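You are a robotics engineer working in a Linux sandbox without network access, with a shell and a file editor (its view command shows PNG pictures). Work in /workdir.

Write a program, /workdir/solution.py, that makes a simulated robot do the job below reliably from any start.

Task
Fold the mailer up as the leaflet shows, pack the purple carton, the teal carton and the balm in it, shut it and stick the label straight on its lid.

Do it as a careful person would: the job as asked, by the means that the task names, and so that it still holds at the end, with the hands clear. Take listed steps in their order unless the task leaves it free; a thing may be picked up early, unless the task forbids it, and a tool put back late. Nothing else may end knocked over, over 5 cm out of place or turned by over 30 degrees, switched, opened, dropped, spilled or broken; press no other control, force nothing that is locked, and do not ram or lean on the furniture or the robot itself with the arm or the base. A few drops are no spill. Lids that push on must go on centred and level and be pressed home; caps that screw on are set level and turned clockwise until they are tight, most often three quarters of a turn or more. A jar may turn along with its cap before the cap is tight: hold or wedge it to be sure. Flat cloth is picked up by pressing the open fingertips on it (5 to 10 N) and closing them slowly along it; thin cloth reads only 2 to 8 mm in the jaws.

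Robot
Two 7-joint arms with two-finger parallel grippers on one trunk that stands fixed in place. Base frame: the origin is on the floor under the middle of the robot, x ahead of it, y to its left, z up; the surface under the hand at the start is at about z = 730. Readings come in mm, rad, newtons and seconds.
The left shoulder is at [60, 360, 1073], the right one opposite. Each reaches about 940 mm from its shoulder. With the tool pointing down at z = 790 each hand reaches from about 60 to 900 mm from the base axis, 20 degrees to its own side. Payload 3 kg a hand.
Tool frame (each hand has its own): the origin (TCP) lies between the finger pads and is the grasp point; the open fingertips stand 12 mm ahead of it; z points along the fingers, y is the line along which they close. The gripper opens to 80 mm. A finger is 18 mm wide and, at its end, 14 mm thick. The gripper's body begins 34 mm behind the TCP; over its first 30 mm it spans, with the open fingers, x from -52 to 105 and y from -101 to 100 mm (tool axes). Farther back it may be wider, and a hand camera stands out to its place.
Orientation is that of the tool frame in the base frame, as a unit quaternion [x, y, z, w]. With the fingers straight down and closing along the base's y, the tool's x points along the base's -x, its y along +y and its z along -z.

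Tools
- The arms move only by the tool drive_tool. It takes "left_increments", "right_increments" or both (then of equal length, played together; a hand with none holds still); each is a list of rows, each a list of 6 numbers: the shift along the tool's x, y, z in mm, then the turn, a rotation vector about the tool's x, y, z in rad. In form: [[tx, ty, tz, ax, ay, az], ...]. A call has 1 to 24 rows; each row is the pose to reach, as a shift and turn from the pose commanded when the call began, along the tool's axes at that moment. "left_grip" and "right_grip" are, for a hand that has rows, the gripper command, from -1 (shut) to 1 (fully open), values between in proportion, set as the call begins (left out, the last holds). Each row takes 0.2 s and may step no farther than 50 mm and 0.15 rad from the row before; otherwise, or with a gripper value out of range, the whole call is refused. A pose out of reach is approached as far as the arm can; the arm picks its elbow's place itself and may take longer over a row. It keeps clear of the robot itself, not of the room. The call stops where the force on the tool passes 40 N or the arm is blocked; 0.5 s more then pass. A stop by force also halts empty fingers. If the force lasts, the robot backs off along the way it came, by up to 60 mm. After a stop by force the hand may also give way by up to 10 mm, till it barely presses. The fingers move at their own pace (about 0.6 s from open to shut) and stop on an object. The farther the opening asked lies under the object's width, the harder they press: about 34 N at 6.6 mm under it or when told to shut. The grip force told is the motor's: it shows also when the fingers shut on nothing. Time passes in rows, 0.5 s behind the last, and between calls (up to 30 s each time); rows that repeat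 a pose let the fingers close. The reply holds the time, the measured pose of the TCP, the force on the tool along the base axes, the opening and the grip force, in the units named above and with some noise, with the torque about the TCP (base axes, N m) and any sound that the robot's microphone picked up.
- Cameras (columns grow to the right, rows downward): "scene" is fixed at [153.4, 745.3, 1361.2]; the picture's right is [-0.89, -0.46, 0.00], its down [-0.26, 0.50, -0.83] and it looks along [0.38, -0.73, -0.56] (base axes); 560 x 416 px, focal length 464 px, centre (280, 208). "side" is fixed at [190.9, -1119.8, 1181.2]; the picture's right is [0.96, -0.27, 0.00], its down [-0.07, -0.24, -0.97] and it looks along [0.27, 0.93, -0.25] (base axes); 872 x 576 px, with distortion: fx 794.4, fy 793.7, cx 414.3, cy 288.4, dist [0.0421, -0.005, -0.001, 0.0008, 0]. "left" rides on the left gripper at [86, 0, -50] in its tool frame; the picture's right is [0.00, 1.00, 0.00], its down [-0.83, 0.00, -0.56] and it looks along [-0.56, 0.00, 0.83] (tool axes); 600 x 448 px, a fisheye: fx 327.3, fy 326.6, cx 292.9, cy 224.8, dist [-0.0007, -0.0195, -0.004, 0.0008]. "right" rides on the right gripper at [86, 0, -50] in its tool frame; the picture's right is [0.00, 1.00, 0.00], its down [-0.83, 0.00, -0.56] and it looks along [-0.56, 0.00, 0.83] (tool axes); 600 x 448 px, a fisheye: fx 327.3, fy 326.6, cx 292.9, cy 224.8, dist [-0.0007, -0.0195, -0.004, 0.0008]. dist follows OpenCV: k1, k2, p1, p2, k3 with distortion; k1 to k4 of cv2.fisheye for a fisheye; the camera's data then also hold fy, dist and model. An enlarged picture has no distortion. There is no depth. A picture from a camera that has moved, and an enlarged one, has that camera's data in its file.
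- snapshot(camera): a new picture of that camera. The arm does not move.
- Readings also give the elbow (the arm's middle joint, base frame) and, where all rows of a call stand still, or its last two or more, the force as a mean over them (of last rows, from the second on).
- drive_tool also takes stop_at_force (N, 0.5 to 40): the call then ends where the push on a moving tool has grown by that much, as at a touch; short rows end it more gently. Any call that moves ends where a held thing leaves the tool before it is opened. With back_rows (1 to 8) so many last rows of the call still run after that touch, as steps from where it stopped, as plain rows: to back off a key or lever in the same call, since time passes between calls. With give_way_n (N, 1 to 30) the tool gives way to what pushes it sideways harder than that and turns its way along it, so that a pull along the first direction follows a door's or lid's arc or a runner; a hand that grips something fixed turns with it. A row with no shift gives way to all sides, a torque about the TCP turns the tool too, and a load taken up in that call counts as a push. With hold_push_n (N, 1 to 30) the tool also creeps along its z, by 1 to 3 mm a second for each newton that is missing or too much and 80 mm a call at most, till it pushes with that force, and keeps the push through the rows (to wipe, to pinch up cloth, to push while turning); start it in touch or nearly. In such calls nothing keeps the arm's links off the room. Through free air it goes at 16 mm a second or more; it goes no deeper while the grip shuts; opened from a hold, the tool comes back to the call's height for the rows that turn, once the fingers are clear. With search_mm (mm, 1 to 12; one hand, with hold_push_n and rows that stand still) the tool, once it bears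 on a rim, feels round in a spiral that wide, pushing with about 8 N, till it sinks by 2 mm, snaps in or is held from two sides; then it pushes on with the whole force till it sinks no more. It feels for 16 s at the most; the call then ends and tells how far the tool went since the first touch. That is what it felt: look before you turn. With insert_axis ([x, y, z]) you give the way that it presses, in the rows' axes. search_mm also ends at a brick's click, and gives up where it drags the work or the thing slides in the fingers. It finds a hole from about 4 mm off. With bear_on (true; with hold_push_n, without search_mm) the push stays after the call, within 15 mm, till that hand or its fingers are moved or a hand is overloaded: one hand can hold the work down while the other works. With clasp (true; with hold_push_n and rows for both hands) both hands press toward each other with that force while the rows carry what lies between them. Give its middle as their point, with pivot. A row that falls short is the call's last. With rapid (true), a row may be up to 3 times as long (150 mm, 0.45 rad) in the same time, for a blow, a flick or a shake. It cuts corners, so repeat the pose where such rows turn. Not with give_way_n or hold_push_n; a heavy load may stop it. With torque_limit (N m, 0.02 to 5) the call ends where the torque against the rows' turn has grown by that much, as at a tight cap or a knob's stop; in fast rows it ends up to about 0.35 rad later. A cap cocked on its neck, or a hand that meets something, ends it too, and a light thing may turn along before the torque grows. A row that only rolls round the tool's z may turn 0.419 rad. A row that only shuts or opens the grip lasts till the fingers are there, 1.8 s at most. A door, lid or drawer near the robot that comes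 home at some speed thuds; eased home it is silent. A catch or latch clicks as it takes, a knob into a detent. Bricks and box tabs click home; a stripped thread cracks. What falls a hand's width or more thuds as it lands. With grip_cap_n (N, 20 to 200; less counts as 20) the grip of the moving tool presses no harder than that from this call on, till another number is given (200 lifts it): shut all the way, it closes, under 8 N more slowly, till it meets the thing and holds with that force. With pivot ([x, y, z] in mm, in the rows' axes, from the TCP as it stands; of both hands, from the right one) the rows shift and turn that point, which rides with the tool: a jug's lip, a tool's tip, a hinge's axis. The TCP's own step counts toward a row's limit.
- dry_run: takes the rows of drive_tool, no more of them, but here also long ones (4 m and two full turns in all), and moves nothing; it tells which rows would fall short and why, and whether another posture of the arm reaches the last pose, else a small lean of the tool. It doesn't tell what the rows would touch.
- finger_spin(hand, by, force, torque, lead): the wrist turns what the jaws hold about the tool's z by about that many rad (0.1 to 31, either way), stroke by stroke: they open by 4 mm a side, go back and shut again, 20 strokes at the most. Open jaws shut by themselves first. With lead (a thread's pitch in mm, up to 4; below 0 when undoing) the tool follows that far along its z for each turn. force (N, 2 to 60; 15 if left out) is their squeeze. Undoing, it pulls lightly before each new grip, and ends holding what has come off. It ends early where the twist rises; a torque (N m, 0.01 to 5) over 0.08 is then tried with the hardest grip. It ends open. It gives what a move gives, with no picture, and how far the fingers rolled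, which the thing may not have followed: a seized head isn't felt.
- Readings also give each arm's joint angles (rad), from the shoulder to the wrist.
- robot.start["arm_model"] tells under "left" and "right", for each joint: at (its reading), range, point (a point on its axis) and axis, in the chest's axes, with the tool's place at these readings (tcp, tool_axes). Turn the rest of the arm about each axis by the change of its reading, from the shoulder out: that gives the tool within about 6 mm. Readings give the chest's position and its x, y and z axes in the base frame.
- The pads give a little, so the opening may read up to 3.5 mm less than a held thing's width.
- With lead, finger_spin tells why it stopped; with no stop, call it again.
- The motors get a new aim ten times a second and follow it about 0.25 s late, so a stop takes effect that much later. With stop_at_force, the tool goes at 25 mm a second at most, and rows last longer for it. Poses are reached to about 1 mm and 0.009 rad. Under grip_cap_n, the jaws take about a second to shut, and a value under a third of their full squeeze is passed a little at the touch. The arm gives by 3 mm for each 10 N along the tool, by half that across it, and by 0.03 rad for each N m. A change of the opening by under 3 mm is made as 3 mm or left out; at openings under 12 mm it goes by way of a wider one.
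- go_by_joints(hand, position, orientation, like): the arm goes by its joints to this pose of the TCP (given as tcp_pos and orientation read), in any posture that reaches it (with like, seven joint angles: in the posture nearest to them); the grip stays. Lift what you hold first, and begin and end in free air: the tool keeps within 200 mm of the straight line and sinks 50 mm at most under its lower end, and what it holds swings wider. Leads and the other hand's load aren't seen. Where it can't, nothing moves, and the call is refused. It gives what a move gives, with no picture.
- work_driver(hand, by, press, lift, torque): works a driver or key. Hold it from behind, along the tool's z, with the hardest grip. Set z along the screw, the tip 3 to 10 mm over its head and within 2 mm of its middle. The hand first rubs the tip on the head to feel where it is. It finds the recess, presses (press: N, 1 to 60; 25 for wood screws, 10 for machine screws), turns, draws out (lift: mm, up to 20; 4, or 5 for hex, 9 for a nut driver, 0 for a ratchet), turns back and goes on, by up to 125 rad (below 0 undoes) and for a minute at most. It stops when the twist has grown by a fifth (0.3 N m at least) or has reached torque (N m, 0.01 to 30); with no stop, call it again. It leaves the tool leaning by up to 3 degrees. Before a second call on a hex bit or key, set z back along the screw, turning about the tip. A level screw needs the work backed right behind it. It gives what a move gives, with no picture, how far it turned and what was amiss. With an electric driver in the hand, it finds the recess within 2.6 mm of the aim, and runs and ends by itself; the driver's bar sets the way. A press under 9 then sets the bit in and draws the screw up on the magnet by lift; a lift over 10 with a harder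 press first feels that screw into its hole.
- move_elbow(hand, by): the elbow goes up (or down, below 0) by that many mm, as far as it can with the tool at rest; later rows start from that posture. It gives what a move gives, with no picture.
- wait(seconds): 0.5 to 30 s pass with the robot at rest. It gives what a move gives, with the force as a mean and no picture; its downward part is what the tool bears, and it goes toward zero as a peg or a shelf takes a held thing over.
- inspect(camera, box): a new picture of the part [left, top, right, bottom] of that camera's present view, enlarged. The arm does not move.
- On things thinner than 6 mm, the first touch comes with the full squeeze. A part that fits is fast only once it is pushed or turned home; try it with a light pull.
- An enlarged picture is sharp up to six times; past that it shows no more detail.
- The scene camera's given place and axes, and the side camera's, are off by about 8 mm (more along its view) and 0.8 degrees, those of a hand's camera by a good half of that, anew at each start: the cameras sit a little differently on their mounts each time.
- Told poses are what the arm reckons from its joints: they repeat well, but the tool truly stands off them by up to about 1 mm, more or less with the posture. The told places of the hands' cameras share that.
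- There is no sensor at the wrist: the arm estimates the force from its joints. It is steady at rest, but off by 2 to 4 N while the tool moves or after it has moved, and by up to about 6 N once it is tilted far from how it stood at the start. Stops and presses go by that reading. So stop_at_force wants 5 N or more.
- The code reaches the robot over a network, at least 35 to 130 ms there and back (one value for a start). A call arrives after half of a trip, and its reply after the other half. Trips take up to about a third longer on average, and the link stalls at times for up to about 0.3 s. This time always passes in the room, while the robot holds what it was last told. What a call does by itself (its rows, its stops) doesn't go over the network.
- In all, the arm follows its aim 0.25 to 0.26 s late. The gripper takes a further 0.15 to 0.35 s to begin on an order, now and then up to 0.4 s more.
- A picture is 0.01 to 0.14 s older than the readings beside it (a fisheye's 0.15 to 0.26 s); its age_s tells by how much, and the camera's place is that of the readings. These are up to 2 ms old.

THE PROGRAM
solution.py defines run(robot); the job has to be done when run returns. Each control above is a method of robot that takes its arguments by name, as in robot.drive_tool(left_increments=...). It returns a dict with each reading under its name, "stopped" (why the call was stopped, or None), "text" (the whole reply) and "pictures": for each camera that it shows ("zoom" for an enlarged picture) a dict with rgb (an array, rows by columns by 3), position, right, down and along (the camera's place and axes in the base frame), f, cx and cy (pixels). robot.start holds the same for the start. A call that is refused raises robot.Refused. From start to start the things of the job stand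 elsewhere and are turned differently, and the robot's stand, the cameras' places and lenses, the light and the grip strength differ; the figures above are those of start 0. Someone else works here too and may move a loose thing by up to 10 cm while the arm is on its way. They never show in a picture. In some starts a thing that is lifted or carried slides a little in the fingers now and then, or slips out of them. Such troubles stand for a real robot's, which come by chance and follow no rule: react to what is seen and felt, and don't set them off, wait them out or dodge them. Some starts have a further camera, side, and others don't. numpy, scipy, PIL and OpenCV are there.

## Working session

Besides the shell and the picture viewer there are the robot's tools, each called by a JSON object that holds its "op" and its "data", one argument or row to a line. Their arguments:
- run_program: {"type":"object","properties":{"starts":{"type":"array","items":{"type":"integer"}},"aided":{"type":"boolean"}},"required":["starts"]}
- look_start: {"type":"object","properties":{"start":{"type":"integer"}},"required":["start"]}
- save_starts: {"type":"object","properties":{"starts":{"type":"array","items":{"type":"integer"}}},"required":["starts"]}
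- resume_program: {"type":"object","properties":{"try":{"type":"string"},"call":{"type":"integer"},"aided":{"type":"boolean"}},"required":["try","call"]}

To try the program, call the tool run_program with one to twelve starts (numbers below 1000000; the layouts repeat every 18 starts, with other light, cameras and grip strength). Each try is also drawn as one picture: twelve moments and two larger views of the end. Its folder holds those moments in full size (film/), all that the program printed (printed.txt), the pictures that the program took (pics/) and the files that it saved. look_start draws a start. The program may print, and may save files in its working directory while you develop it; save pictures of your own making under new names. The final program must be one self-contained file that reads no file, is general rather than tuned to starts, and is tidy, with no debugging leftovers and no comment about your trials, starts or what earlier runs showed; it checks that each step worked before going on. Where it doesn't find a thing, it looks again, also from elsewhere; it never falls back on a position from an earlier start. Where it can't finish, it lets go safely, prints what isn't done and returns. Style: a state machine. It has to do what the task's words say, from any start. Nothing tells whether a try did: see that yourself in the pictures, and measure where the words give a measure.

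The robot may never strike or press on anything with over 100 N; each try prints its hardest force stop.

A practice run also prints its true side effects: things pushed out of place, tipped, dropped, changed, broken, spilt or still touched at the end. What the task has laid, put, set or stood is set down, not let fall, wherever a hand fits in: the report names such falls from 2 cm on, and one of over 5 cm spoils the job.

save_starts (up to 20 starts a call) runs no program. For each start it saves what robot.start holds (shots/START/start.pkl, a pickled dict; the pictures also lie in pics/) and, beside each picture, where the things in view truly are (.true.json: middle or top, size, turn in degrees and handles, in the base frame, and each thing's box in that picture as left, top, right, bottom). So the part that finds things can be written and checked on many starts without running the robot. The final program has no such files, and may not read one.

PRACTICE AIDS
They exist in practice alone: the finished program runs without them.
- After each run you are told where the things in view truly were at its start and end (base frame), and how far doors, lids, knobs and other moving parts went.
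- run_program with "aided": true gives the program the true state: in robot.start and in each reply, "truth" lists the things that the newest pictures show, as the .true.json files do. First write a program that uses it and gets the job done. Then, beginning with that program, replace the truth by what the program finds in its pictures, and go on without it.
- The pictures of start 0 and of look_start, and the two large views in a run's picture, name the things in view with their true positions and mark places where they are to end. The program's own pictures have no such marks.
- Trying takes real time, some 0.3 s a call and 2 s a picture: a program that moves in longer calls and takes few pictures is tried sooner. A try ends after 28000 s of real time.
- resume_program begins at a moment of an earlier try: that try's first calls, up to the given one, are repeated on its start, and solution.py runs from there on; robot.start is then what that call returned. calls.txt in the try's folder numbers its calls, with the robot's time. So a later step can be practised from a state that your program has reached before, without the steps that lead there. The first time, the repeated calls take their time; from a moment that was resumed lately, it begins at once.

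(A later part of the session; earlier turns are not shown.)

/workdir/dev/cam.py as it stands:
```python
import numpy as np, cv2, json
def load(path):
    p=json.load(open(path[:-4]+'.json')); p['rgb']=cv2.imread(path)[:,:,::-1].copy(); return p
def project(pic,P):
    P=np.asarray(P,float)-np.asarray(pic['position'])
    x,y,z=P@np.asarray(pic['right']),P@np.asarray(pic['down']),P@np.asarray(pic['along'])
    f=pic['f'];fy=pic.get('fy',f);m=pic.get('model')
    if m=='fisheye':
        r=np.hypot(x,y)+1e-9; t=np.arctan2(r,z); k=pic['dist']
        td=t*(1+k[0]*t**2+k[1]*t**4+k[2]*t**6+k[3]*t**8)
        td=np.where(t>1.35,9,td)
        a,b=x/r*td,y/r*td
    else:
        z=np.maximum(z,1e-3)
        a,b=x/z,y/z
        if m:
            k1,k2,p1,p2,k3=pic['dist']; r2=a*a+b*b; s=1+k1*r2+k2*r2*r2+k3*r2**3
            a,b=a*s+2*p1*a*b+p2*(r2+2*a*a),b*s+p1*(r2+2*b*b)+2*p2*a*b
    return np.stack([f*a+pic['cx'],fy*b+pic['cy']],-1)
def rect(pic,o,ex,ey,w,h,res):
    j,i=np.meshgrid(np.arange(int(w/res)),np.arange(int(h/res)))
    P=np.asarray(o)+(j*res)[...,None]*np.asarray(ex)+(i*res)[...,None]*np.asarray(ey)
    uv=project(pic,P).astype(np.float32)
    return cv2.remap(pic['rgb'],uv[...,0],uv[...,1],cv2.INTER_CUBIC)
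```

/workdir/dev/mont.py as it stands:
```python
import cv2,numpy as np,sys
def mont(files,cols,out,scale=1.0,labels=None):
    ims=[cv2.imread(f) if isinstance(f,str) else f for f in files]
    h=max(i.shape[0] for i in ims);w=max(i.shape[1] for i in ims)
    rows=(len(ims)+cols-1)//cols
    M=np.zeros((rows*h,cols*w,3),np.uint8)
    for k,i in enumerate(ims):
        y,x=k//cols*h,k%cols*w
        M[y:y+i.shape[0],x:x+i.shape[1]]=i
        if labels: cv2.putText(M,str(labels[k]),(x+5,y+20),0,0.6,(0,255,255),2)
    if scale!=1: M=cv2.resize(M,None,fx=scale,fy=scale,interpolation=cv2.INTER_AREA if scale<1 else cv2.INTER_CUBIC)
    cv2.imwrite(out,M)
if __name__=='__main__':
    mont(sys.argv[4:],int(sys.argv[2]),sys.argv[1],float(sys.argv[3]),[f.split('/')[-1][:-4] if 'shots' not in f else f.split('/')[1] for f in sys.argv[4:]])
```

View /workdir/v/a.png

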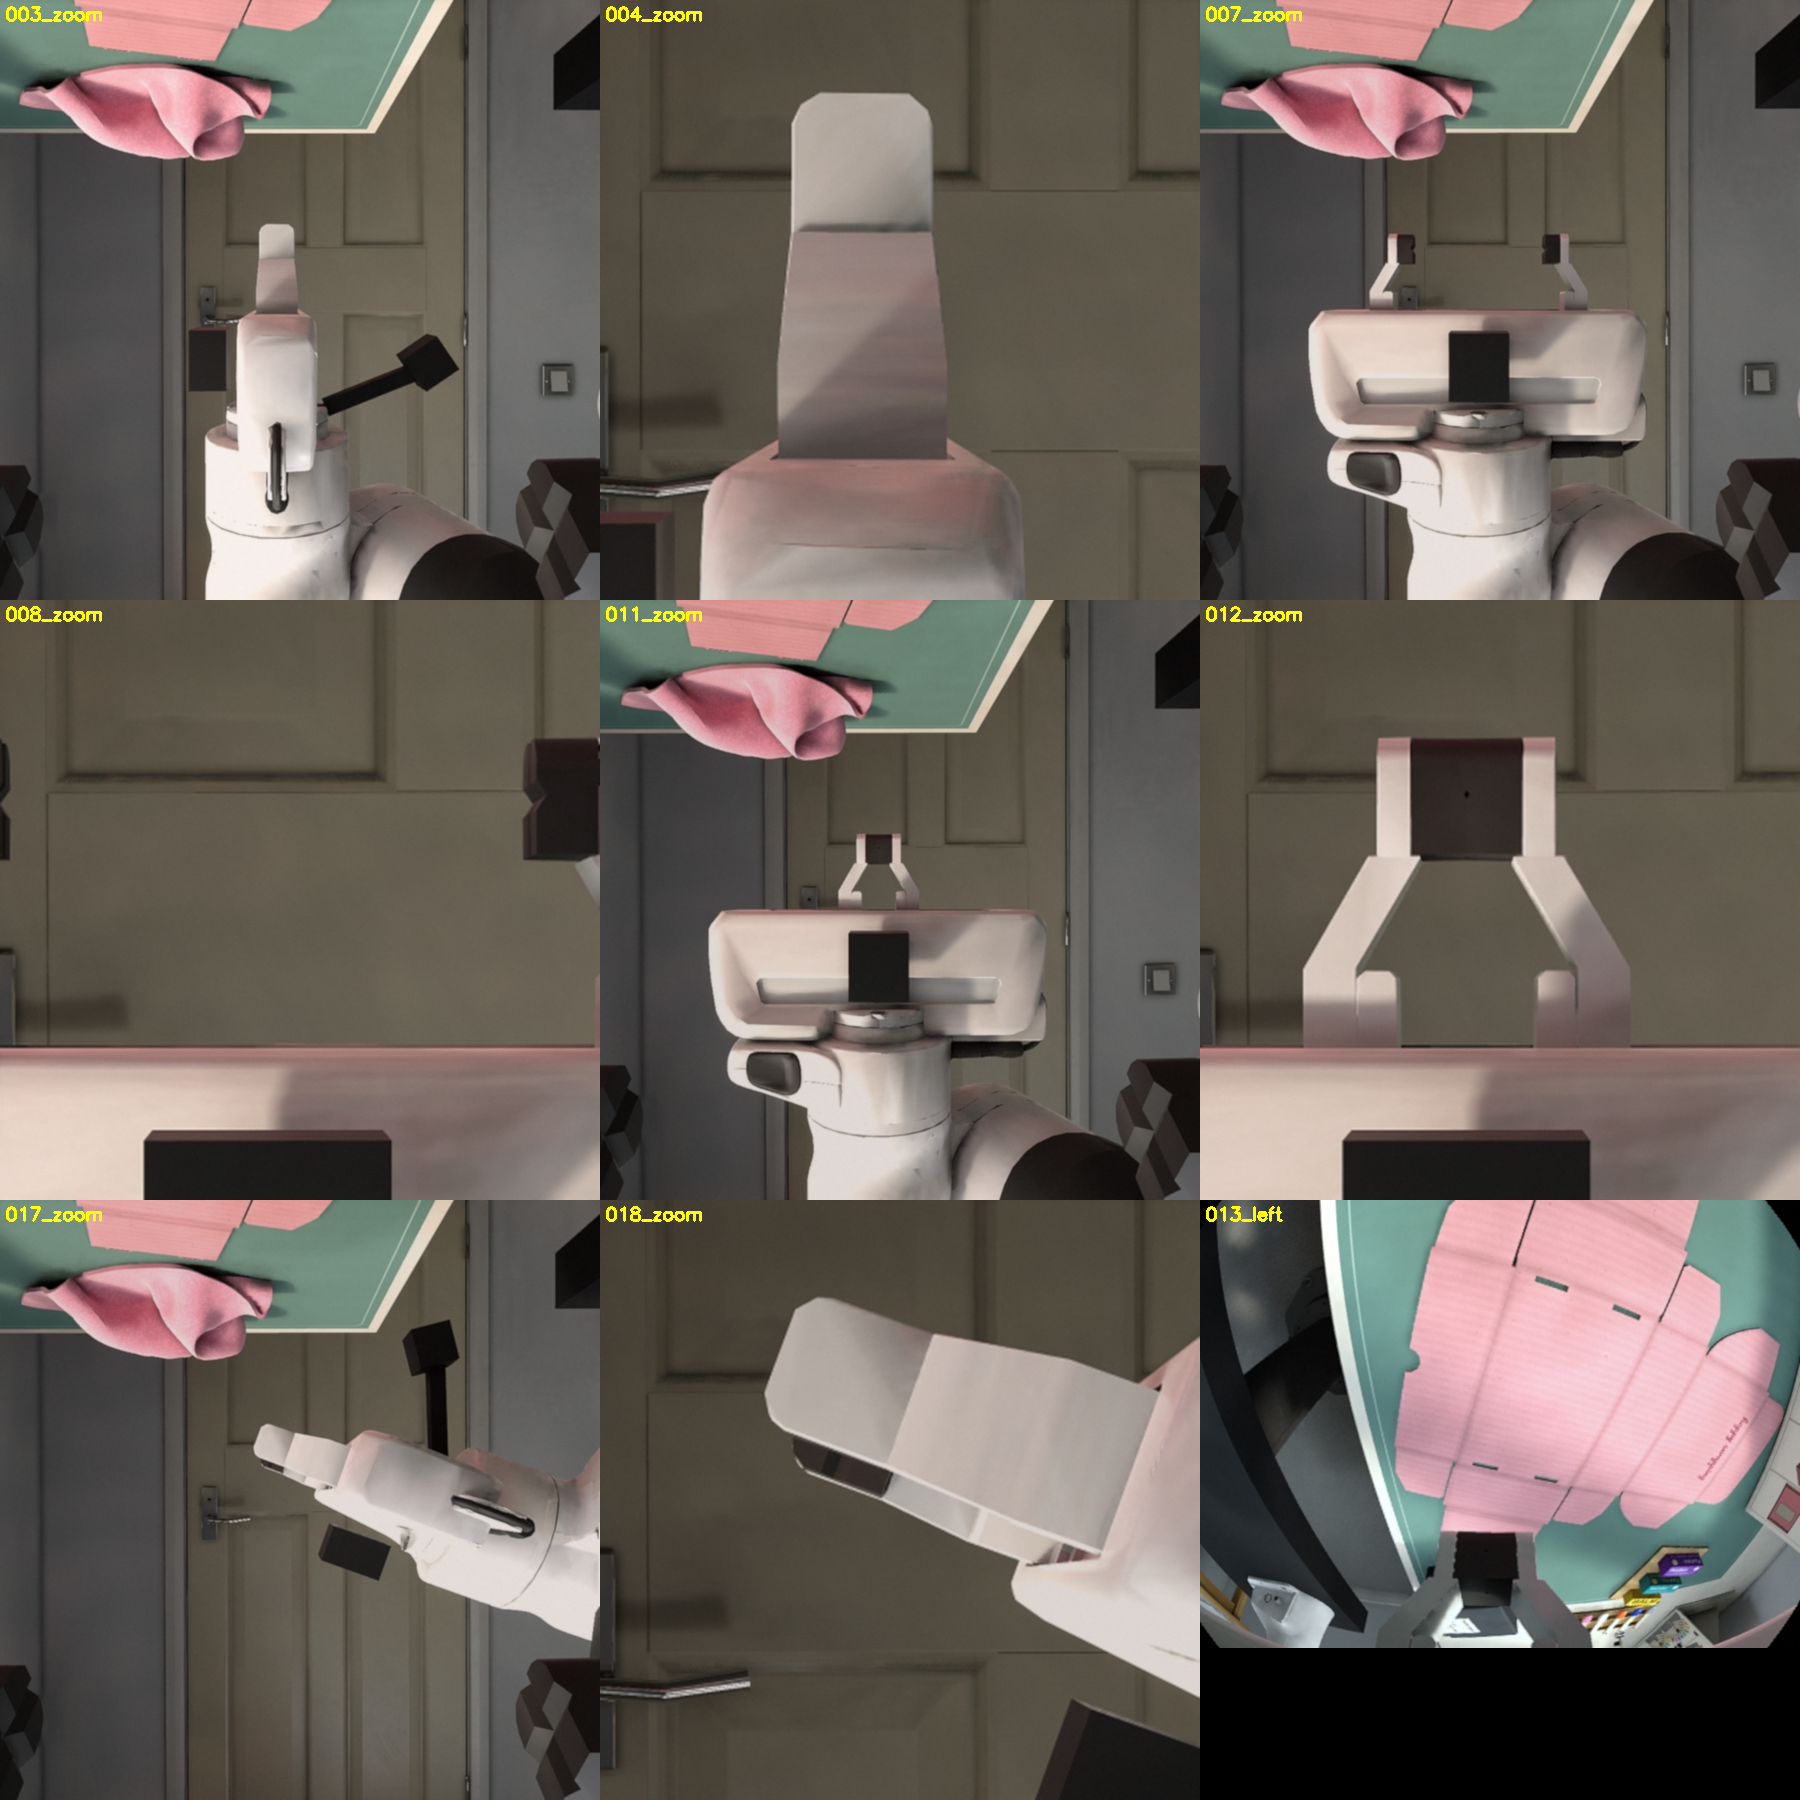

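```bash
cd /workdir; cat > dev/base.py <<'E'
import numpy as np, cv2, math, time
from scipy.spatial.transform import Rotation as Rot

DOWN=np.diag([-1.,1,-1])
def Rz(d): return Rot.from_euler('z',d,degrees=True).as_matrix()
def Ry(d): return Rot.from_euler('y',d,degrees=True).as_matrix()
def Rx(d): return Rot.from_euler('x',d,degrees=True).as_matrix()
def T(p=(0,0,0),R=None):
    m=np.eye(4); m[:3,3]=p
    if R is not None: m[:3,:3]=R
    return m
def tool(R,point,at):
    "pose with tool point `point` at place `at`"
    return T(np.asarray(at,float)-R@np.asarray(point,float),R)
inv=np.linalg.inv
def sind(a): return math.sin(math.radians(a))
def cosd(a): return math.cos(math.radians(a))
def grip(w): return float(np.clip(w/40-1,-1,1))
HANDS=('left','right')
def between(A,B,t):
    rv=Rot.from_matrix(A[:3,:3].T@B[:3,:3]).as_rotvec()
    return T(A[:3,3]+(B[:3,3]-A[:3,3])*t,A[:3,:3]@Rot.from_rotvec(rv*t).as_matrix())
def apart(A,B):
    return np.linalg.norm(A[:3,3]-B[:3,3]),Rot.from_matrix(A[:3,:3].T@B[:3,:3]).magnitude()
class Bot:
    def __init__(s,robot):
        s.r=robot; s.last=robot.start
        s.cmd={h:s.pose(h) for h in HANDS}
        s.tr={}; s.note(robot.start); s.M=np.eye(4)
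    def note(s,r):
        if 'left_tcp_pos' in r: s.last=r
        s.fresh=[t['name'] for t in r.get('truth',[])]
        for t in r.get('truth',[]): s.tr[t['name']]=t
        return r
    def pose(s,h): return T(s.last[h+'_tcp_pos'],Rot.from_quat(s.last[h+'_orientation']).as_matrix())
    def force(s,h): return np.array(s.last[h+'_ft_force'])
    def width(s,h): return s.last[h+'_gripper_width']
    def move(s,left=None,right=None,step=40,turn=0.14,lw=None,rw=None,**kw):
        paths={h:([p] if isinstance(p,np.ndarray) else list(p)) for h,p in zip(HANDS,(left,right)) if p is not None}
        n=max(len(p) for p in paths.values())
        for p in paths.values(): p+= [p[-1]]*(n-len(p))
        rows={h:[] for h in paths}; prev={h:s.cmd[h] for h in paths}
        for k in range(n):
            m=1
            for h in paths:
                d,a=apart(prev[h],paths[h][k]); m=max(m,math.ceil(d/step),math.ceil(a/turn))
            for h in paths:
                rows[h]+=[between(prev[h],paths[h][k],j/m) for j in range(1,m+1)]; prev[h]=paths[h][k]
        N=len(next(iter(rows.values())))
        for i in range(0,N,24):
            a=dict(kw)
            for h in rows:
                I=inv(s.cmd[h])
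                a[h+'_increments']=[[float(x) for x in list((I@P)[:3,3])+list(Rot.from_matrix((I@P)[:3,:3]).as_rotvec())] for P in rows[h][i:i+24]]
            if lw is not None: a['left_grip']=grip(lw)
            if rw is not None: a['right_grip']=grip(rw)
            s.note(s.r.drive_tool(**a))
            for h in rows: s.cmd[h]=rows[h][i:i+24][-1]
            if s.last['stopped']:
                print('  stopped:',s.last['stopped'])
                for h in rows: s.cmd[h]=s.pose(h)
                break
        for k in s.last:
            if 'sound' in k or 'heard' in k: print('  SOUND',k,s.last[k])
        return s.last
    def go(s,h,P,w=None,**kw):
        return s.move(**{h:P,h[0]+'w':w},**kw)
    def setw(s,h,w,**kw): return s.go(h,[s.cmd[h]],w,**kw)
    def settle(s,h,P,n=2,tol=0.3):
        s.go(h,P)
        for _ in range(n):
            Q=s.pose(h); d,a=apart(P,Q)
            if d<tol and a<0.003: break
            s.go(h,P@inv(Q)@s.cmd[h])
        s.cmd[h]=P.copy()
    # practice only
    def trueM(s):
        t=s.tr['mailer']; s.M=T([t['centre'][0],t['centre'][1],730],Rz(t['yaw']+90)); return s.M
    def angles(s):
        return ' '.join('%s=%.0f'%(''.join(w[0] for w in n.split()[1:]).upper(),s.tr[n]['now']) for n in sorted(s.fresh) if 'now' in s.tr[n])
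    def say(s,tag,hands=HANDS):
        I=inv(s.M); t=s.tr.get('mailer',{})
        o=f"[{s.last['t']:.0f}] {tag}: {s.angles()} | M {t.get('centre')} {t.get('yaw')} t{t.get('tilt')}"
        for h in hands:
            o+=f" | {h[0].upper()} {np.round((I@s.pose(h))[:3,3],1)} d{np.round(I[:3,:3]@(s.cmd[h][:3,3]-s.pose(h)[:3,3]),1)} F{np.round(I[:3,:3]@s.force(h),1)} w{s.width(h)}"
        print(o)
    def zoom(s,c,P,size=300):
        pic=s.r.start['pictures'].get(c) if c in('side','scene') and c in s.r.start.get('pictures',{}) else None
        if pic is None:
            if not hasattr(s,'fixed'): s.fixed={}
            if c not in s.fixed or c in HANDS: s.fixed[c]=s.r.snapshot(camera=c)['pictures'][c]
            pic=s.fixed[c]
        W=(s.M@np.append(P,1))[:3]
        uv=project(pic,W); r=size/2*pic['f']/np.linalg.norm(W-pic['position'])
        H,Wd=pic['rgb'].shape[:2]
        box=[max(0,uv[0]-r),max(0,uv[1]-r*.7),min(Wd-1,uv[0]+r),min(H-1,uv[1]+r*.7)]
        return s.note(s.r.inspect(camera=c,box=[int(x) for x in box]))
    def snap(s,c): return s.note(s.r.snapshot(camera=c))['pictures'][c]
E
sed -n '/^def project/,/return np.stack/p' dev/cam.py >> dev/base.py
cat dev/base.py > solution.py; cat >> solution.py <<'E'
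def run(robot):
    b=Bot(robot); M=b.trueM()
    b.snap('left')
    h='left'
    # camera to the left; tool y = +u
    def P(tilt,w,ua,za,v=35):
        R=Ry(-tilt)@Rz(-90)@DOWN
        return M@tool(R,[0,w/2,12],[ua,v,za])
    print(np.round(inv(M)@P(2,78,-50,3),2))
    b.go(h,P(2,78,-50,60),w=78)
    b.settle(h,P(2,78,-50,8)); b.say('above',[h])
    for z in (5,4,3,2,1,0,-1):
        b.go(h,P(2,78,-50,z)); b.say('z%d'%z,[h])
    b.zoom('side',[-90,35,20],200)
    b.go(h,[P(2,72,-50,-1)]*3,w=72); b.say('w72',[h])
    b.go(h,[P(2,68,-50,-1)]*3,w=68); b.say('w68',[h])
    for t in (-3,-8,-14,-20,-26,-30):
        b.go(h,P(t,68,-50,-1),turn=0.04); b.say('tilt%d'%t,[h])
    b.zoom('side',[-90,35,20],200)
    b.snap('left')
    b.setw(h,80); b.say('open',[h])
    b.go(h,T([0,0,80])@b.cmd[h]); b.say('up',[h])
    b.note(robot.wait(seconds=10)); b.say('wait',[h])
    b.zoom('side',[-90,35,20],200)
E
```

```text
(no output)
```

{"op": "run_program", "data": {
  "starts": [0],
  "aided": true
}}

```text
start 0: the program ran to its end; ended at 34 s after 27 calls; force stops 0; side effects: none; picture: runs/005_start0/film.png
truly, at the start (base frame, mm): mailer middle [529.0, 147.0, 731.0], turned -106.0 degrees; purple carton middle [774.0, -134.0, 749.0], turned -12.0 degrees; mailer inside top [533.0, 146.0, 733.0], turned -106.0 degrees; teal carton middle [760.0, -189.0, 749.0], turned -15.0 degrees; balm middle [746.0, -244.0, 747.0], turned -18.0 degrees; label middle [410.0, -187.0, 805.0], turned -76.0 degrees; label feeder middle [447.0, -178.0, 767.0], turned -76.0 degrees; swatch stick middle [624.0, -368.0, 748.0], turned 89.0 degrees; swatch stick middle [658.0, -368.0, 748.0], turned 90.0 degrees; mailer front wall middle [440.0, 173.0, 731.0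], turned to 0.0 degrees (shut 90.0, open 0.0); swatch stick middle [691.0, -368.0, 748.0], turned 91.0 degrees; mailer back wall middle [618.0, 121.0, 731.0], turned to -0.0 degrees (shut 90.0, open 0.0); mailer left outer wall middle [565.0, 272.0, 731.0], turned to 0.0 degrees (shut 90.0, open 0.0); mailer right outer wall middle [492.0, 23.0, 731.0], turned to 0.0 degrees (shut 90.0, open 0.0); mailer left front ear middle [475.0, 291.0, 731.0], turned to -0.0 degrees (shut 90.0, open 0.0); mailer right front ear middle [406.0, 56.0, 731.0], turned to -0.0 degrees (shut 90.0, open 0.0)
truly, at the end (base frame, mm): mailer middle [539.0, 144.0, 732.0], turned -106.0 degrees; purple carton middle [774.0, -134.0, 749.0], turned -12.0 degrees; mailer inside top [543.0, 143.0, 733.0], turned -106.0 degrees; teal carton middle [760.0, -189.0, 749.0], turned -15.0 degrees; balm middle [746.0, -244.0, 747.0], turned -18.0 degrees; label middle [410.0, -187.0, 805.0], turned -76.0 degrees; mailer front wall middle [450.0, 170.0, 732.0], turned to 0.6 degrees (shut 90.0, open 0.0); mailer left front ear middle [485.0, 287.0, 732.0], turned to 0.0 degrees (shut 90.0, open 0.0); mailer left outer wall middle [575.0, 269.0, 732.0], turned to 0.0 degrees (shut 90.0, open 0.0); mailer left wall top middle [585.0, 302.0, 732.0], turned to 0.0 degrees (shut 90.0, open 0.0); mailer right front ear middle [416.0, 53.0, 732.0], turned to 0.0 degrees (shut 90.0, open 0.0); mailer back wall middle [628.0, 118.0, 732.0], turned to -0.0 degrees (shut 90.0, open 0.0); mailer left inner wall middle [595.0, 335.0, 732.0], turned to 0.0 degrees (shut 90.0, open 0.0); mailer right outer wall middle [502.0, 19.0, 732.0], turned to 0.0 degrees (shut 90.0, open 0.0); mailer left back ear middle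 [661.0, 236.0, 732.0], turned to 0.0 degrees (shut 90.0, open 0.0); mailer right wall top middle [492.0, -14.0, 732.0], turned to -0.0 degrees (shut 90.0, open 0.0)
truly, parts that move: mailer front wall turns from 90 (shut) to 0 (open) degrees: 0 at the start, 0 to 4.3 on the way, 0.6 at the end; mailer back wall turns from 90 (shut) to 0 (open) degrees: -0 at the start, -0 to -0 on the way, -0 at the end; mailer left outer wall turns from 90 (shut) to 0 (open) degrees: 0 at the start, 0 to 0 on the way, 0 at the end; mailer right outer wall turns from 90 (shut) to 0 (open) degrees: 0 at the start, 0 to 0 on the way, 0 at the end; mailer left front ear turns from 90 (shut) to 0 (open) degrees: -0 at the start, -0 to -0 on the way, 0 at the end; mailer right front ear turns from 90 (shut) to 0 (open) degrees: -0 at the start, -0 to -0 on the way, 0 at the end; mailer left wall top turns from 90 (shut) to 0 (open) degrees: 0 at the start, 0 to 0 on the way, 0 at the end; mailer left inner wall turns from 90 (shut) to 0 (open) degrees: 0 at the start, 0 to 0 on the way, 0 at the end
6.0 t0 | L [-89.7  34.3  13.8] d[ 0.3  0.7 -1.2] F[-2.4  1.3  4.5] w80.1
[10] z1: BW=-0 FW=0 LBE=0 LFE=0 LIW=-0 LOW=0 LWT=-0 RFE=0 ROW=0 RWT=-0 | M [529.0, 147.0, 731.0] -106.0 t0 | L [-89.7  34.3  13.7] d[ 0.3  0.7 -2.1] F[-3.2  1.5  7.6] w80.1
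[10] z0: BW=-0 FW=0 LBE=0 LFE=0 LIW=-0 LOW=0 LWT=-0 RFE=0 ROW=0 RWT=-0 | M [529.0, 147.0, 731.0] -106.0 t0 | L [-89.7  34.3  13.7] d[ 0.3  0.7 -3.1] F[-4.   1.6 10.2] w80.1
[11] z-1: BW=-0 FW=0 LBE=0 LFE=0 LIW=-0 LOW=0 LWT=-0 RFE=0 ROW=0 RWT=-0 | M [529.0, 147.0, 731.0] -106.0 t0 | L [-89.7  34.3  13.7] d[ 0.3  0.7 -4.1] F[-4.7  1.6 13.1] w80.1
[12] w72: BW=-0 FW=0 LBE=0 LFE=0 LIW=0 LOW=0 LWT=0 RFE=0 ROW=0 RWT=0 | M [532.0, 146.0, 732.0] -106.0 t0 | L [-86.2  34.1  13.7] d[-0.2  0.9 -4. ] F[-4.4 -1.1 11.5] w72.0
[14] w68: BW=-0 FW=0 LBE=0 LFE=0 LIW=0 LOW=0 LWT=0 RFE=0 ROW=0 RWT=-0 | M [535.0, 145.0, 732.0] -106.0 t0 | L [-84.4  34.2  13.8] d[-0.   0.8 -4. ] F[-5.3 -0.3 12.6] w68.1
[15] tilt-3: BW=0 FW=4 LBE=0 LFE=0 LIW=0 LOW=0 LWT=0 RFE=0 ROW=0 RWT=-0 | M [535.0, 145.0, 731.0] -106.0 t0 | L [-83.3  34.4  16.5] d[-0.   0.6 -3.7] F[-3.3  1.4  9.7] w67.9
[16] tilt-8: BW=-0 FW=1 LBE=0 LFE=0 LIW=0 LOW=0 LWT=0 RFE=0 ROW=0 RWT=-0 | M [535.0, 145.0, 731.0] -106.0 t0 | L [-81.3  34.2  19.8] d[-0.7  0.8 -4.2] F[-3.9 -0.6 11.7] w67.1
[17] tilt-14: BW=-0 FW=1 LBE=0 LFE=0 LIW=0 LOW=0 LWT=0 RFE=0 ROW=0 RWT=-0 | M [535.0, 145.0, 731.0] -106.0 t0 | L [-79.3  34.3  23.8] d[-0.8  0.7 -4.9] F[-2.7  1.2 13.6] w67.1
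[18] tilt-20: BW=-0 FW=1 LBE=0 LFE=0 LIW=0 LOW=0 LWT=0 RFE=0 ROW=0 RWT=-0 | M [535.0, 145.0, 731.0] -106.0 t0 | L [-76.5  34.6  28.1] d[-1.4  0.4 -6.2] F[-4.1  0.2 14.8] w66.6
[20] tilt-26: BW=-0 FW=1 LBE=0 LFE=0 LIW=0 LOW=0 LWT=0 RFE=0 ROW=0 RWT=-0 | M [535.0, 145.0, 731.0] -106.0 t0 | L [-73.6  34.3  31.8] d[-1.7  0.7 -7.1] F[-2.2  0.9 18.5] w66.3
[20] tilt-30: BW=-0 FW=1 LBE=0 LFE=0 LIW=0 LOW=0 LWT=0 RFE=0 ROW=0 RWT=-0 | M [535.0, 145.0, 731.0] -106.0 t0 | L [-71.1  34.4  34.2] d[-2.3  0.6 -7.8] F[-2.1  0.8 21.4] w66.0
[23] open: BW=-0 FW=1 LBE=0 LFE=0 LIW=0 LOW=0 LWT=0 RFE=0 ROW=0 RWT=-0 | M [539.0, 144.0, 731.0] -106.0 t0 | L [-69.5  33.8  38. ] d[ -3.9   1.2 -11.6] F[1.3 0.1 5.1] w79.3
[24] up: BW=-0 FW=1 LBE=0 LFE=0 LIW=0 LOW=0 LWT=0 RFE=0 ROW=0 RWT=-0 | M [539.0, 144.0, 732.0] -106.0 t0 | L [-73.7  35.6 106.2] d[ 0.2 -0.6  0.2] F[1.8 1.4 0. ] w79.8
[34] wait: BW=-0 FW=1 LBE=0 LFE=0 LIW=0 LOW=0 LWT=0 RFE=0 ROW=0 RWT=-0 | M [539.0, 144.0, 732.0] -106.0 t0 | L [-73.9  35.3 106.4] d[ 0.4 -0.3 -0. ] F[1.4 1.4 0.1] w79.8
```

```bash
cd /workdir; cat > dev/last.sh <<'E'
#!/bin/bash
# last.sh [cols] [scale]: print the newest run's log and make a montage of its pictures
R=$(ls -d runs/* | tail -1); echo $R; cat $R/printed.txt
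F=$(ls $R/pics/*.png | grep -v '/000_')
[ -n "$F" ] && python3 dev/mont.py v/a.png ${1:-3} ${2:-0.7} $F
E
chmod +x dev/last.sh; dev/last.sh
```

```text
runs/005_start0
[[-0.000e+00  1.000e+00  3.000e-02 -8.940e+01]
 [ 1.000e+00  0.000e+00 -0.000e+00  3.500e+01]
 [-0.000e+00  3.000e-02 -1.000e+00  1.363e+01]
 [ 0.000e+00  0.000e+00  0.000e+00  1.000e+00]]
[6] above: BW=-0 FW=0 LBE=0 LFE=-0 LIW=0 LOW=0 LWT=0 RFE=-0 ROW=0 RWT=0 | M [529.0, 147.0, 731.0] -106.0 t0 | L [-90.3  34.6  18.4] d[1.  0.4 0.2] F[-0.7  2.1  1.3] w80.1
[7] z5: BW=-0 FW=0 LBE=0 LFE=-0 LIW=0 LOW=0 LWT=0 RFE=-0 ROW=0 RWT=0 | M [529.0, 147.0, 731.0] -106.0 t0 | L [-90.   34.1  15.6] d[0.6 0.9 0. ] F[-1.2  1.1  2. ] w80.1
[8] z4: BW=-0 FW=0 LBE=0 LFE=-0 LIW=0 LOW=0 LWT=0 RFE=-0 ROW=0 RWT=0 | M [529.0, 147.0, 731.0] -106.0 t0 | L [-90.   34.1  14.5] d[0.6 0.9 0.1] F[-1.9  1.2  2.1] w80.1
[8] z3: BW=-0 FW=0 LBE=0 LFE=0 LIW=0 LOW=0 LWT=0 RFE=0 ROW=0 RWT=0 | M [529.0, 147.0, 732.0] -106.0 t0 | L [-89.8  34.3  13.8] d[ 0.4  0.7 -0.2] F[-2.1  1.1  2.1] w80.1
[9] z2: BW=-0 FW=0 LBE=0 LFE=0 LIW=-0 LOW=0 LWT=-0 RFE=0 ROW=0 RWT=-0 | M [529.0, 147.0, 732.0] -106.0 t0 | L [-89.7  34.3  13.8] d[ 0.3  0.7 -1.2] F[-2.4  1.3  4.5] w80.1
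[10] z1: BW=-0 FW=0 LBE=0 LFE=0 LIW=-0 LOW=0 LWT=-0 RFE=0 ROW=0 RWT=-0 | M [529.0, 147.0, 731.0] -106.0 t0 | L [-89.7  34.3  13.7] d[ 0.3  0.7 -2.1] F[-3.2  1.5  7.6] w80.1
[10] z0: BW=-0 FW=0 LBE=0 LFE=0 LIW=-0 LOW=0 LWT=-0 RFE=0 ROW=0 RWT=-0 | M [529.0, 147.0, 731.0] -106.0 t0 | L [-89.7  34.3  13.7] d[ 0.3  0.7 -3.1] F[-4.   1.6 10.2] w80.1
[11] z-1: BW=-0 FW=0 LBE=0 LFE=0 LIW=-0 LOW=0 LWT=-0 RFE=0 ROW=0 RWT=-0 | M [529.0, 147.0, 731.0] -106.0 t0 | L [-89.7  34.3  13.7] d[ 0.3  0.7 -4.1] F[-4.7  1.6 13.1] w80.1
[12] w72: BW=-0 FW=0 LBE=0 LFE=0 LIW=0 LOW=0 LWT=0 RFE=0 ROW=0 RWT=0 | M [532.0, 146.0, 732.0] -106.0 t0 | L [-86.2  34.1  13.7] d[-0.2  0.9 -4. ] F[-4.4 -1.1 11.5] w72.0
[14] w68: BW=-0 FW=0 LBE=0 LFE=0 LIW=0 LOW=0 LWT=0 RFE=0 ROW=0 RWT=-0 | M [535.0, 145.0, 732.0] -106.0 t0 | L [-84.4  34.2  13.8] d[-0.   0.8 -4. ] F[-5.3 -0.3 12.6] w68.1
[15] tilt-3: BW=0 FW=4 LBE=0 LFE=0 LIW=0 LOW=0 LWT=0 RFE=0 ROW=0 RWT=-0 | M [535.0, 145.0, 731.0] -106.0 t0 | L [-83.3  34.4  16.5] d[-0.   0.6 -3.7] F[-3.3  1.4  9.7] w67.9
[16] tilt-8: BW=-0 FW=1 LBE=0 LFE=0 LIW=0 LOW=0 LWT=0 RFE=0 ROW=0 RWT=-0 | M [535.0, 145.0, 731.0] -106.0 t0 | L [-81.3  34.2  19.8] d[-0.7  0.8 -4.2] F[-3.9 -0.6 11.7] w67.1
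[17] tilt-14: BW=-0 FW=1 LBE=0 LFE=0 LIW=0 LOW=0 LWT=0 RFE=0 ROW=0 RWT=-0 | M [535.0, 145.0, 731.0] -106.0 t0 | L [-79.3  34.3  23.8] d[-0.8  0.7 -4.9] F[-2.7  1.2 13.6] w67.1
[18] tilt-20: BW=-0 FW=1 LBE=0 LFE=0 LIW=0 LOW=0 LWT=0 RFE=0 ROW=0 RWT=-0 | M [535.0, 145.0, 731.0] -106.0 t0 | L [-76.5  34.6  28.1] d[-1.4  0.4 -6.2] F[-4.1  0.2 14.8] w66.6
[20] tilt-26: BW=-0 FW=1 LBE=0 LFE=0 LIW=0 LOW=0 LWT=0 RFE=0 ROW=0 RWT=-0 | M [535.0, 145.0, 731.0] -106.0 t0 | L [-73.6  34.3  31.8] d[-1.7  0.7 -7.1] F[-2.2  0.9 18.5] w66.3
[20] tilt-30: BW=-0 FW=1 LBE=0 LFE=0 LIW=0 LOW=0 LWT=0 RFE=0 ROW=0 RWT=-0 | M [535.0, 145.0, 731.0] -106.0 t0 | L [-71.1  34.4  34.2] d[-2.3  0.6 -7.8] F[-2.1  0.8 21.4] w66.0
[23] open: BW=-0 FW=1 LBE=0 LFE=0 LIW=0 LOW=0 LWT=0 RFE=0 ROW=0 RWT=-0 | M [539.0, 144.0, 731.0] -106.0 t0 | L [-69.5  33.8  38. ] d[ -3.9   1.2 -11.6] F[1.3 0.1 5.1] w79.3
[24] up: BW=-0 FW=1 LBE=0 LFE=0 LIW=0 LOW=0 LWT=0 RFE=0 ROW=0 RWT=-0 | M [539.0, 144.0, 732.0] -106.0 t0 | L [-73.7  35.6 106.2] d[ 0.2 -0.6  0.2] F[1.8 1.4 0. ] w79.8
[34] wait: BW=-0 FW=1 LBE=0 LFE=0 LIW=0 LOW=0 LWT=0 RFE=0 ROW=0 RWT=-0 | M [539.0, 144.0, 732.0] -106.0 t0 | L [-73.9  35.3 106.4] d[ 0.4 -0.3 -0. ] F[1.4 1.4 0.1] w79.8
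```

View /workdir/v/a.png

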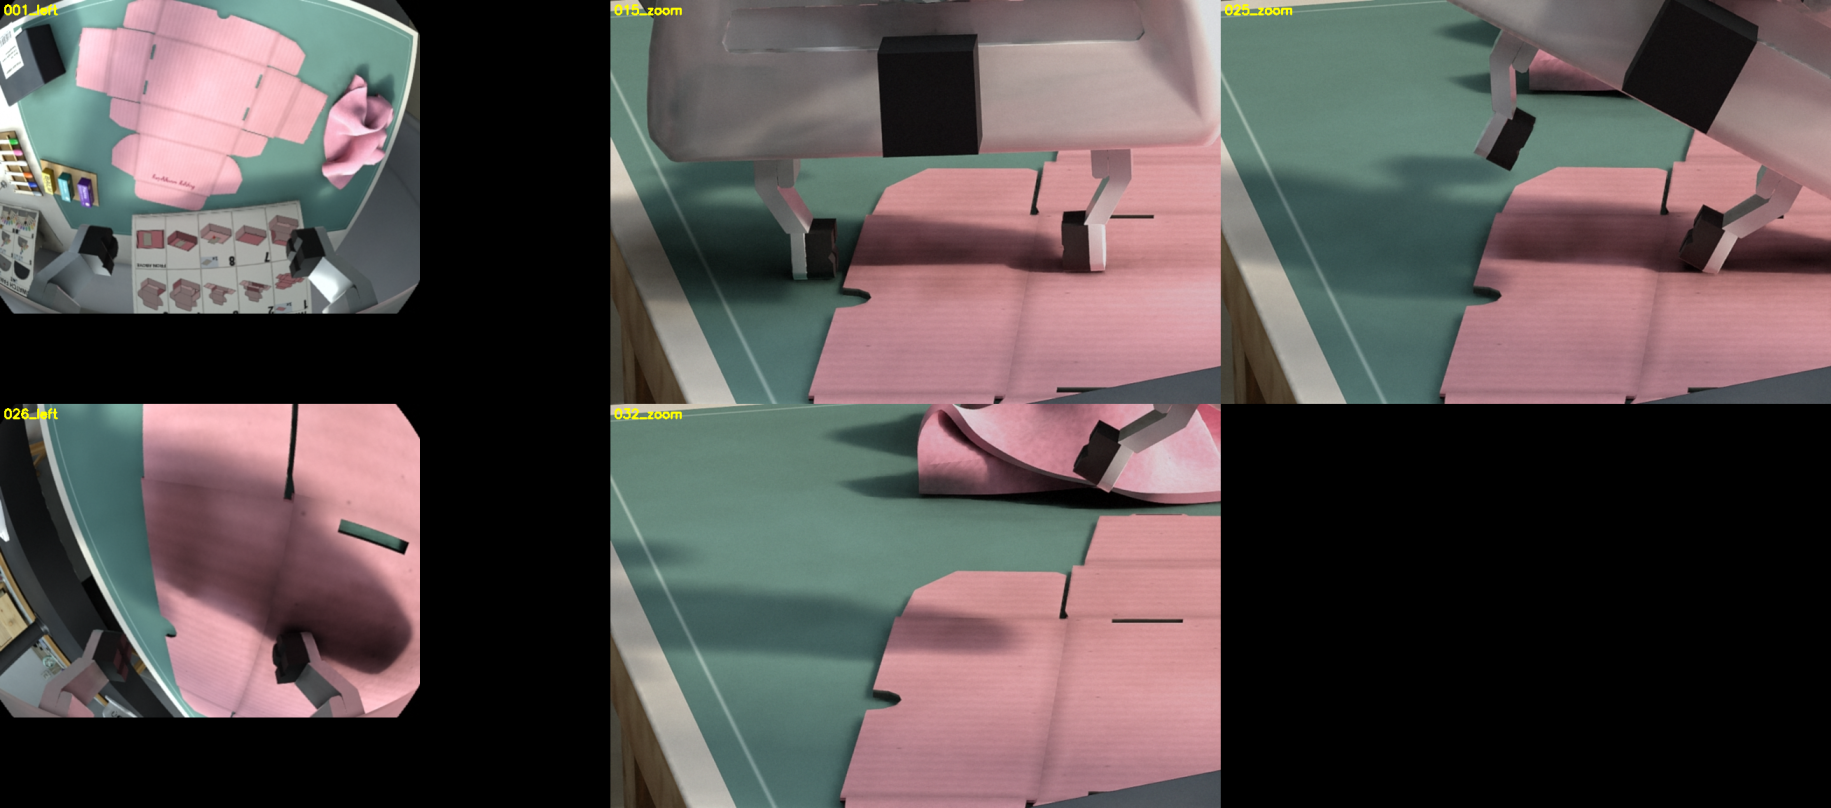

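```bash
cd /workdir; cat dev/base.py > solution.py; cat >> solution.py <<'E'
def run(robot):
    b=Bot(robot); M=b.trueM()
    b.snap('left')
    Rh=Ry(35)@Rz(0)@DOWN
    Rh=Rz(-40)@Ry(35)@DOWN
    H=lambda z: M@tool(Rh,[0,0,12],[35,-60,z])
    def P(tilt,w,ub,zb,v=60):
        R=Ry(-tilt)@Rz(-90)@DOWN
        return M@tool(R,[0,-w/2,12],[ub,v,zb])
    b.move(left=P(4,80,-131,60),right=H(80),rw=0)
    b.go('right',H(15))
    b.go('right',H(-3),step=5); b.say('hold')
    h='left'
    b.settle(h,P(4,80,-131,8)); b.say('above')
    b.go(h,P(4,80,-131,0.3)); b.say('down')
    for u in (-125,-124,-123,-122.5):
        b.go(h,P(4,80,u,0.3),step=3); b.say('u%.1f'%u)
    def arc(a,pre=1.5): 
        L=62.5-pre
        return P(4,80,-61.5-L*cosd(a),0.3+L*sind(a))
    for a in (2,4,6,9,12,16,20,25,30):
        b.go(h,arc(a),step=2); b.say('a%d'%a)
    b.zoom('side',[-60,35,30],300)
    b.go(h,arc(30,-8),step=5); b.say('release')
    b.go(h,T([0,0,80])@b.cmd[h]); b.say('up')
    b.note(robot.wait(seconds=10)); b.say('wait')
    b.zoom('side',[-60,35,30],300)
E
```

```text
(no output)
```

{"op": "run_program", "data": {
  "starts": [0],
  "aided": true
}}

```text
start 0: the program ran to its end; ended at 35 s after 26 calls; force stops 0; side effects: swap box is still touched; picture: runs/006_start0/film.png
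truly, at the start (base frame, mm): mailer middle [529.0, 147.0, 731.0], turned -106.0 degrees; purple carton middle [774.0, -134.0, 749.0], turned -12.0 degrees; mailer inside top [533.0, 146.0, 733.0], turned -106.0 degrees; teal carton middle [760.0, -189.0, 749.0], turned -15.0 degrees; balm middle [746.0, -244.0, 747.0], turned -18.0 degrees; label middle [410.0, -187.0, 805.0], turned -76.0 degrees; label feeder middle [447.0, -178.0, 767.0], turned -76.0 degrees; swatch stick middle [624.0, -368.0, 748.0], turned 89.0 degrees; swatch stick middle [658.0, -368.0, 748.0], turned 90.0 degrees; mailer front wall middle [440.0, 173.0, 731.0], turned to 0.0 degrees (shut 90.0, open 0.0); swatch stick middle [691.0, -368.0, 748.0], turned 91.0 degrees; mailer back wall middle [618.0, 121.0, 731.0], turned to -0.0 degrees (shut 90.0, open 0.0); mailer left outer wall middle [565.0, 272.0, 731.0], turned to 0.0 degrees (shut 90.0, open 0.0); mailer right outer wall middle [492.0, 23.0, 731.0], turned to 0.0 degrees (shut 90.0, open 0.0); mailer left front ear middle [475.0, 291.0, 731.0], turned to -0.0 degrees (shut 90.0, open 0.0); mailer right front ear middle [406.0, 56.0, 731.0], turned to -0.0 degrees (shut 90.0, open 0.0)
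truly, at the end (base frame, mm): mailer middle [531.0, 148.0, 731.0], turned -107.0 degrees; purple carton middle [774.0, -134.0, 749.0], turned -12.0 degrees; mailer inside top [535.0, 147.0, 733.0], turned -107.0 degrees; teal carton middle [760.0, -189.0, 749.0], turned -15.0 degrees; balm middle [746.0, -244.0, 747.0], turned -18.0 degrees; label middle [410.0, -187.0, 805.0], turned -76.0 degrees; mailer right outer wall middle [494.0, 24.0, 732.0], turned to 0.0 degrees (shut 90.0, open 0.0); mailer right back ear middle [584.0, 5.0, 732.0], turned to 0.0 degrees (shut 90.0, open 0.0); mailer back wall middle [620.0, 122.0, 732.0], turned to 0.0 degrees (shut 90.0, open 0.0); mailer right wall top middle [484.0, -10.0, 732.0], turned to -0.0 degrees (shut 90.0, open 0.0); mailer front wall middle [442.0, 175.0, 732.0], turned to 0.8 degrees (shut 90.0, open 0.0); mailer right inner wall middle [474.0, -43.0, 732.0], turned to -0.0 degrees (shut 90.0, open 0.0); mailer left front ear middle [478.0, 292.0, 732.0], turned to 0.0 degrees (shut 90.0, open 0.0); mailer right front ear middle [408.0, 57.0, 732.0], turned to -0.0 degrees (shut 90.0, open 0.0); mailer right lid wing middle [677.0, -10.0, 732.0], turned to 0.0 degrees (shut 90.0, open 0.0); mailer lid middle [708.0, 96.0, 732.0], turned to -0.0 degrees (shut 90.0, open 0.0)
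truly, parts that move: mailer front wall turns from 90 (shut) to 0 (open) degrees: 0 at the start, 0 to 0.8 on the way, 0.8 at the end; mailer back wall turns from 90 (shut) to 0 (open) degrees: -0 at the start, -0 to -0 on the way, 0 at the end; mailer left outer wall turns from 90 (shut) to 0 (open) degrees: 0 at the start, 0 to 0 on the way, -0 at the end; mailer right outer wall turns from 90 (shut) to 0 (open) degrees: 0 at the start, 0 to 0 on the way, 0 at the end; mailer left front ear turns from 90 (shut) to 0 (open) degrees: -0 at the start, -0 to -0 on the way, 0 at the end; mailer right front ear turns from 90 (shut) to 0 (open) degrees: -0 at the start, -0 to -0 on the way, -0 at the end; mailer right back ear turns from 90 (shut) to 0 (open) degrees: 0 at the start, 0 to 0 on the way, 0 at the end; mailer right wall top turns from 90 (shut) to 0 (open) degrees: 0 at the start, 0 to 0 on the way, -0 at the end
0.2] F[-0.5  1.2  0.3] w80.1 | R [ 41.6 -63.4  17.9] d[ -1.3  -1.  -11.1] F[-6.6 -6.3 23.5] w0.0
[16] a6: BW=0 FW=1 LFE=0 LOW=0 LWT=0 RBE=0 RFE=0 RIW=-0 ROW=0 RWT=-0 | M [531.0, 148.0, 731.0] -107.0 t0 | L [-82.9  60.6  21.7] d[-0.2 -0.6 -0.3] F[-1.1  1.9  1.5] w80.1 | R [ 41.6 -63.3  17.9] d[ -1.3  -1.1 -11.1] F[-6.6 -6.4 23.5] w0.0
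[17] a9: BW=0 FW=1 LFE=0 LOW=0 LWT=0 RBE=0 RFE=0 RIW=-0 ROW=0 RWT=-0 | M [531.0, 148.0, 731.0] -107.0 t0 | L [-82.2  60.6  24.8] d[-0.5 -0.6 -0.2] F[-0.4  0.7  0.7] w80.1 | R [ 41.6 -63.3  17.9] d[ -1.3  -1.1 -11.1] F[-6.1 -5.9 23. ] w0.0
[18] a12: BW=0 FW=1 LFE=0 LOW=0 LWT=0 RBE=0 RFE=0 RIW=-0 ROW=0 RWT=-0 | M [531.0, 148.0, 731.0] -107.0 t0 | L [-82.4  61.1  27.9] d[ 0.3 -1.1 -0.2] F[-0.7  0.7  0.8] w80.1 | R [ 41.6 -63.3  17.9] d[ -1.3  -1.1 -11.1] F[-6.3 -5.7 22.9] w0.0
[19] a16: BW=0 FW=1 LFE=0 LOW=0 LWT=0 RBE=0 RFE=0 RIW=-0 ROW=0 RWT=-0 | M [531.0, 148.0, 731.0] -107.0 t0 | L [-81.2  60.4  32.3] d[ 0.1 -0.4 -0.4] F[-0.9  0.1  0.6] w80.1 | R [ 41.7 -63.3  17.9] d[ -1.4  -1.2 -11.1] F[-6.4 -6.2 23.6] w0.0
[20] a20: BW=0 FW=1 LFE=0 LOW=0 LWT=0 RBE=0 RFE=0 RIW=-0 ROW=0 RWT=-0 | M [531.0, 148.0, 731.0] -107.0 t0 | L [-79.9  61.1  35.9] d[ 0.2 -1.1  0. ] F[-1.2  0.7  0. ] w80.1 | R [ 41.7 -63.3  17.9] d[ -1.4  -1.2 -11.1] F[-6.2 -5.9 23.2] w0.0
[21] a25: BW=0 FW=1 LFE=0 LOW=0 LWT=0 RBE=0 RFE=0 RIW=-0 ROW=0 RWT=-0 | M [531.0, 148.0, 731.0] -107.0 t0 | L [-77.6  60.6  41. ] d[-0.1 -0.6 -0.2] F[-1.5 -0.  -0.1] w80.1 | R [ 41.7 -63.3  17.9] d[ -1.4  -1.2 -11.1] F[-6.1 -5.8 23.3] w0.0
[22] a30: BW=0 FW=1 LFE=0 LOW=-0 LWT=0 RBE=0 RFE=0 RIW=-0 ROW=0 RWT=-0 | M [531.0, 148.0, 731.0] -107.0 t0 | L [-75.4  60.8  45.4] d[ 0.1 -0.8  0.2] F[-0.8  0.4  0.7] w80.1 | R [ 41.7 -63.3  17.9] d[ -1.4  -1.2 -11.1] F[-6.2 -5.5 23. ] w0.0
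[23] release: BW=0 FW=1 LFE=0 LOW=-0 LWT=0 RBE=0 RFE=0 RIW=-0 ROW=0 RWT=-0 | M [531.0, 148.0, 731.0] -107.0 t0 | L [-83.4  61.1  50.6] d[-0.1 -1.1 -0.3] F[-0.3  0.8 -0.2] w80.1 | R [ 41.7 -63.3  17.9] d[ -1.4  -1.2 -11.1] F[-6.1 -5.6 23. ] w0.0
[24] up: BW=0 FW=1 LFE=0 L=-0 RBE=0 RFE=0 RIW=-0 RLW=0 ROW=0 RWT=-0 | M [531.0, 148.0, 731.0] -107.0 t0 | L [-83.8  60.7 130. ] d[ 0.3 -0.7  0.3] F[-0.5 -0.5  1.1] w80.1 | R [ 41.7 -63.2  17.9] d[ -1.5  -1.2 -11.1] F[-5.3 -5.  22. ] w0.0
[35] wait: BW=0 FW=1 LFE=0 L=-0 RBE=0 RFE=-0 RIW=-0 RLW=0 ROW=0 RWT=-0 | M [531.0, 148.0, 731.0] -107.0 t0 | L [-83.4  60.6 130.1] d[-0.1 -0.6  0.2] F[-0.6 -0.4  1.7] w80.1 | R [ 41.8 -63.   17.9] d[ -1.5  -1.4 -11.1] F[-5.7 -5.4 23.1] w0.0
```

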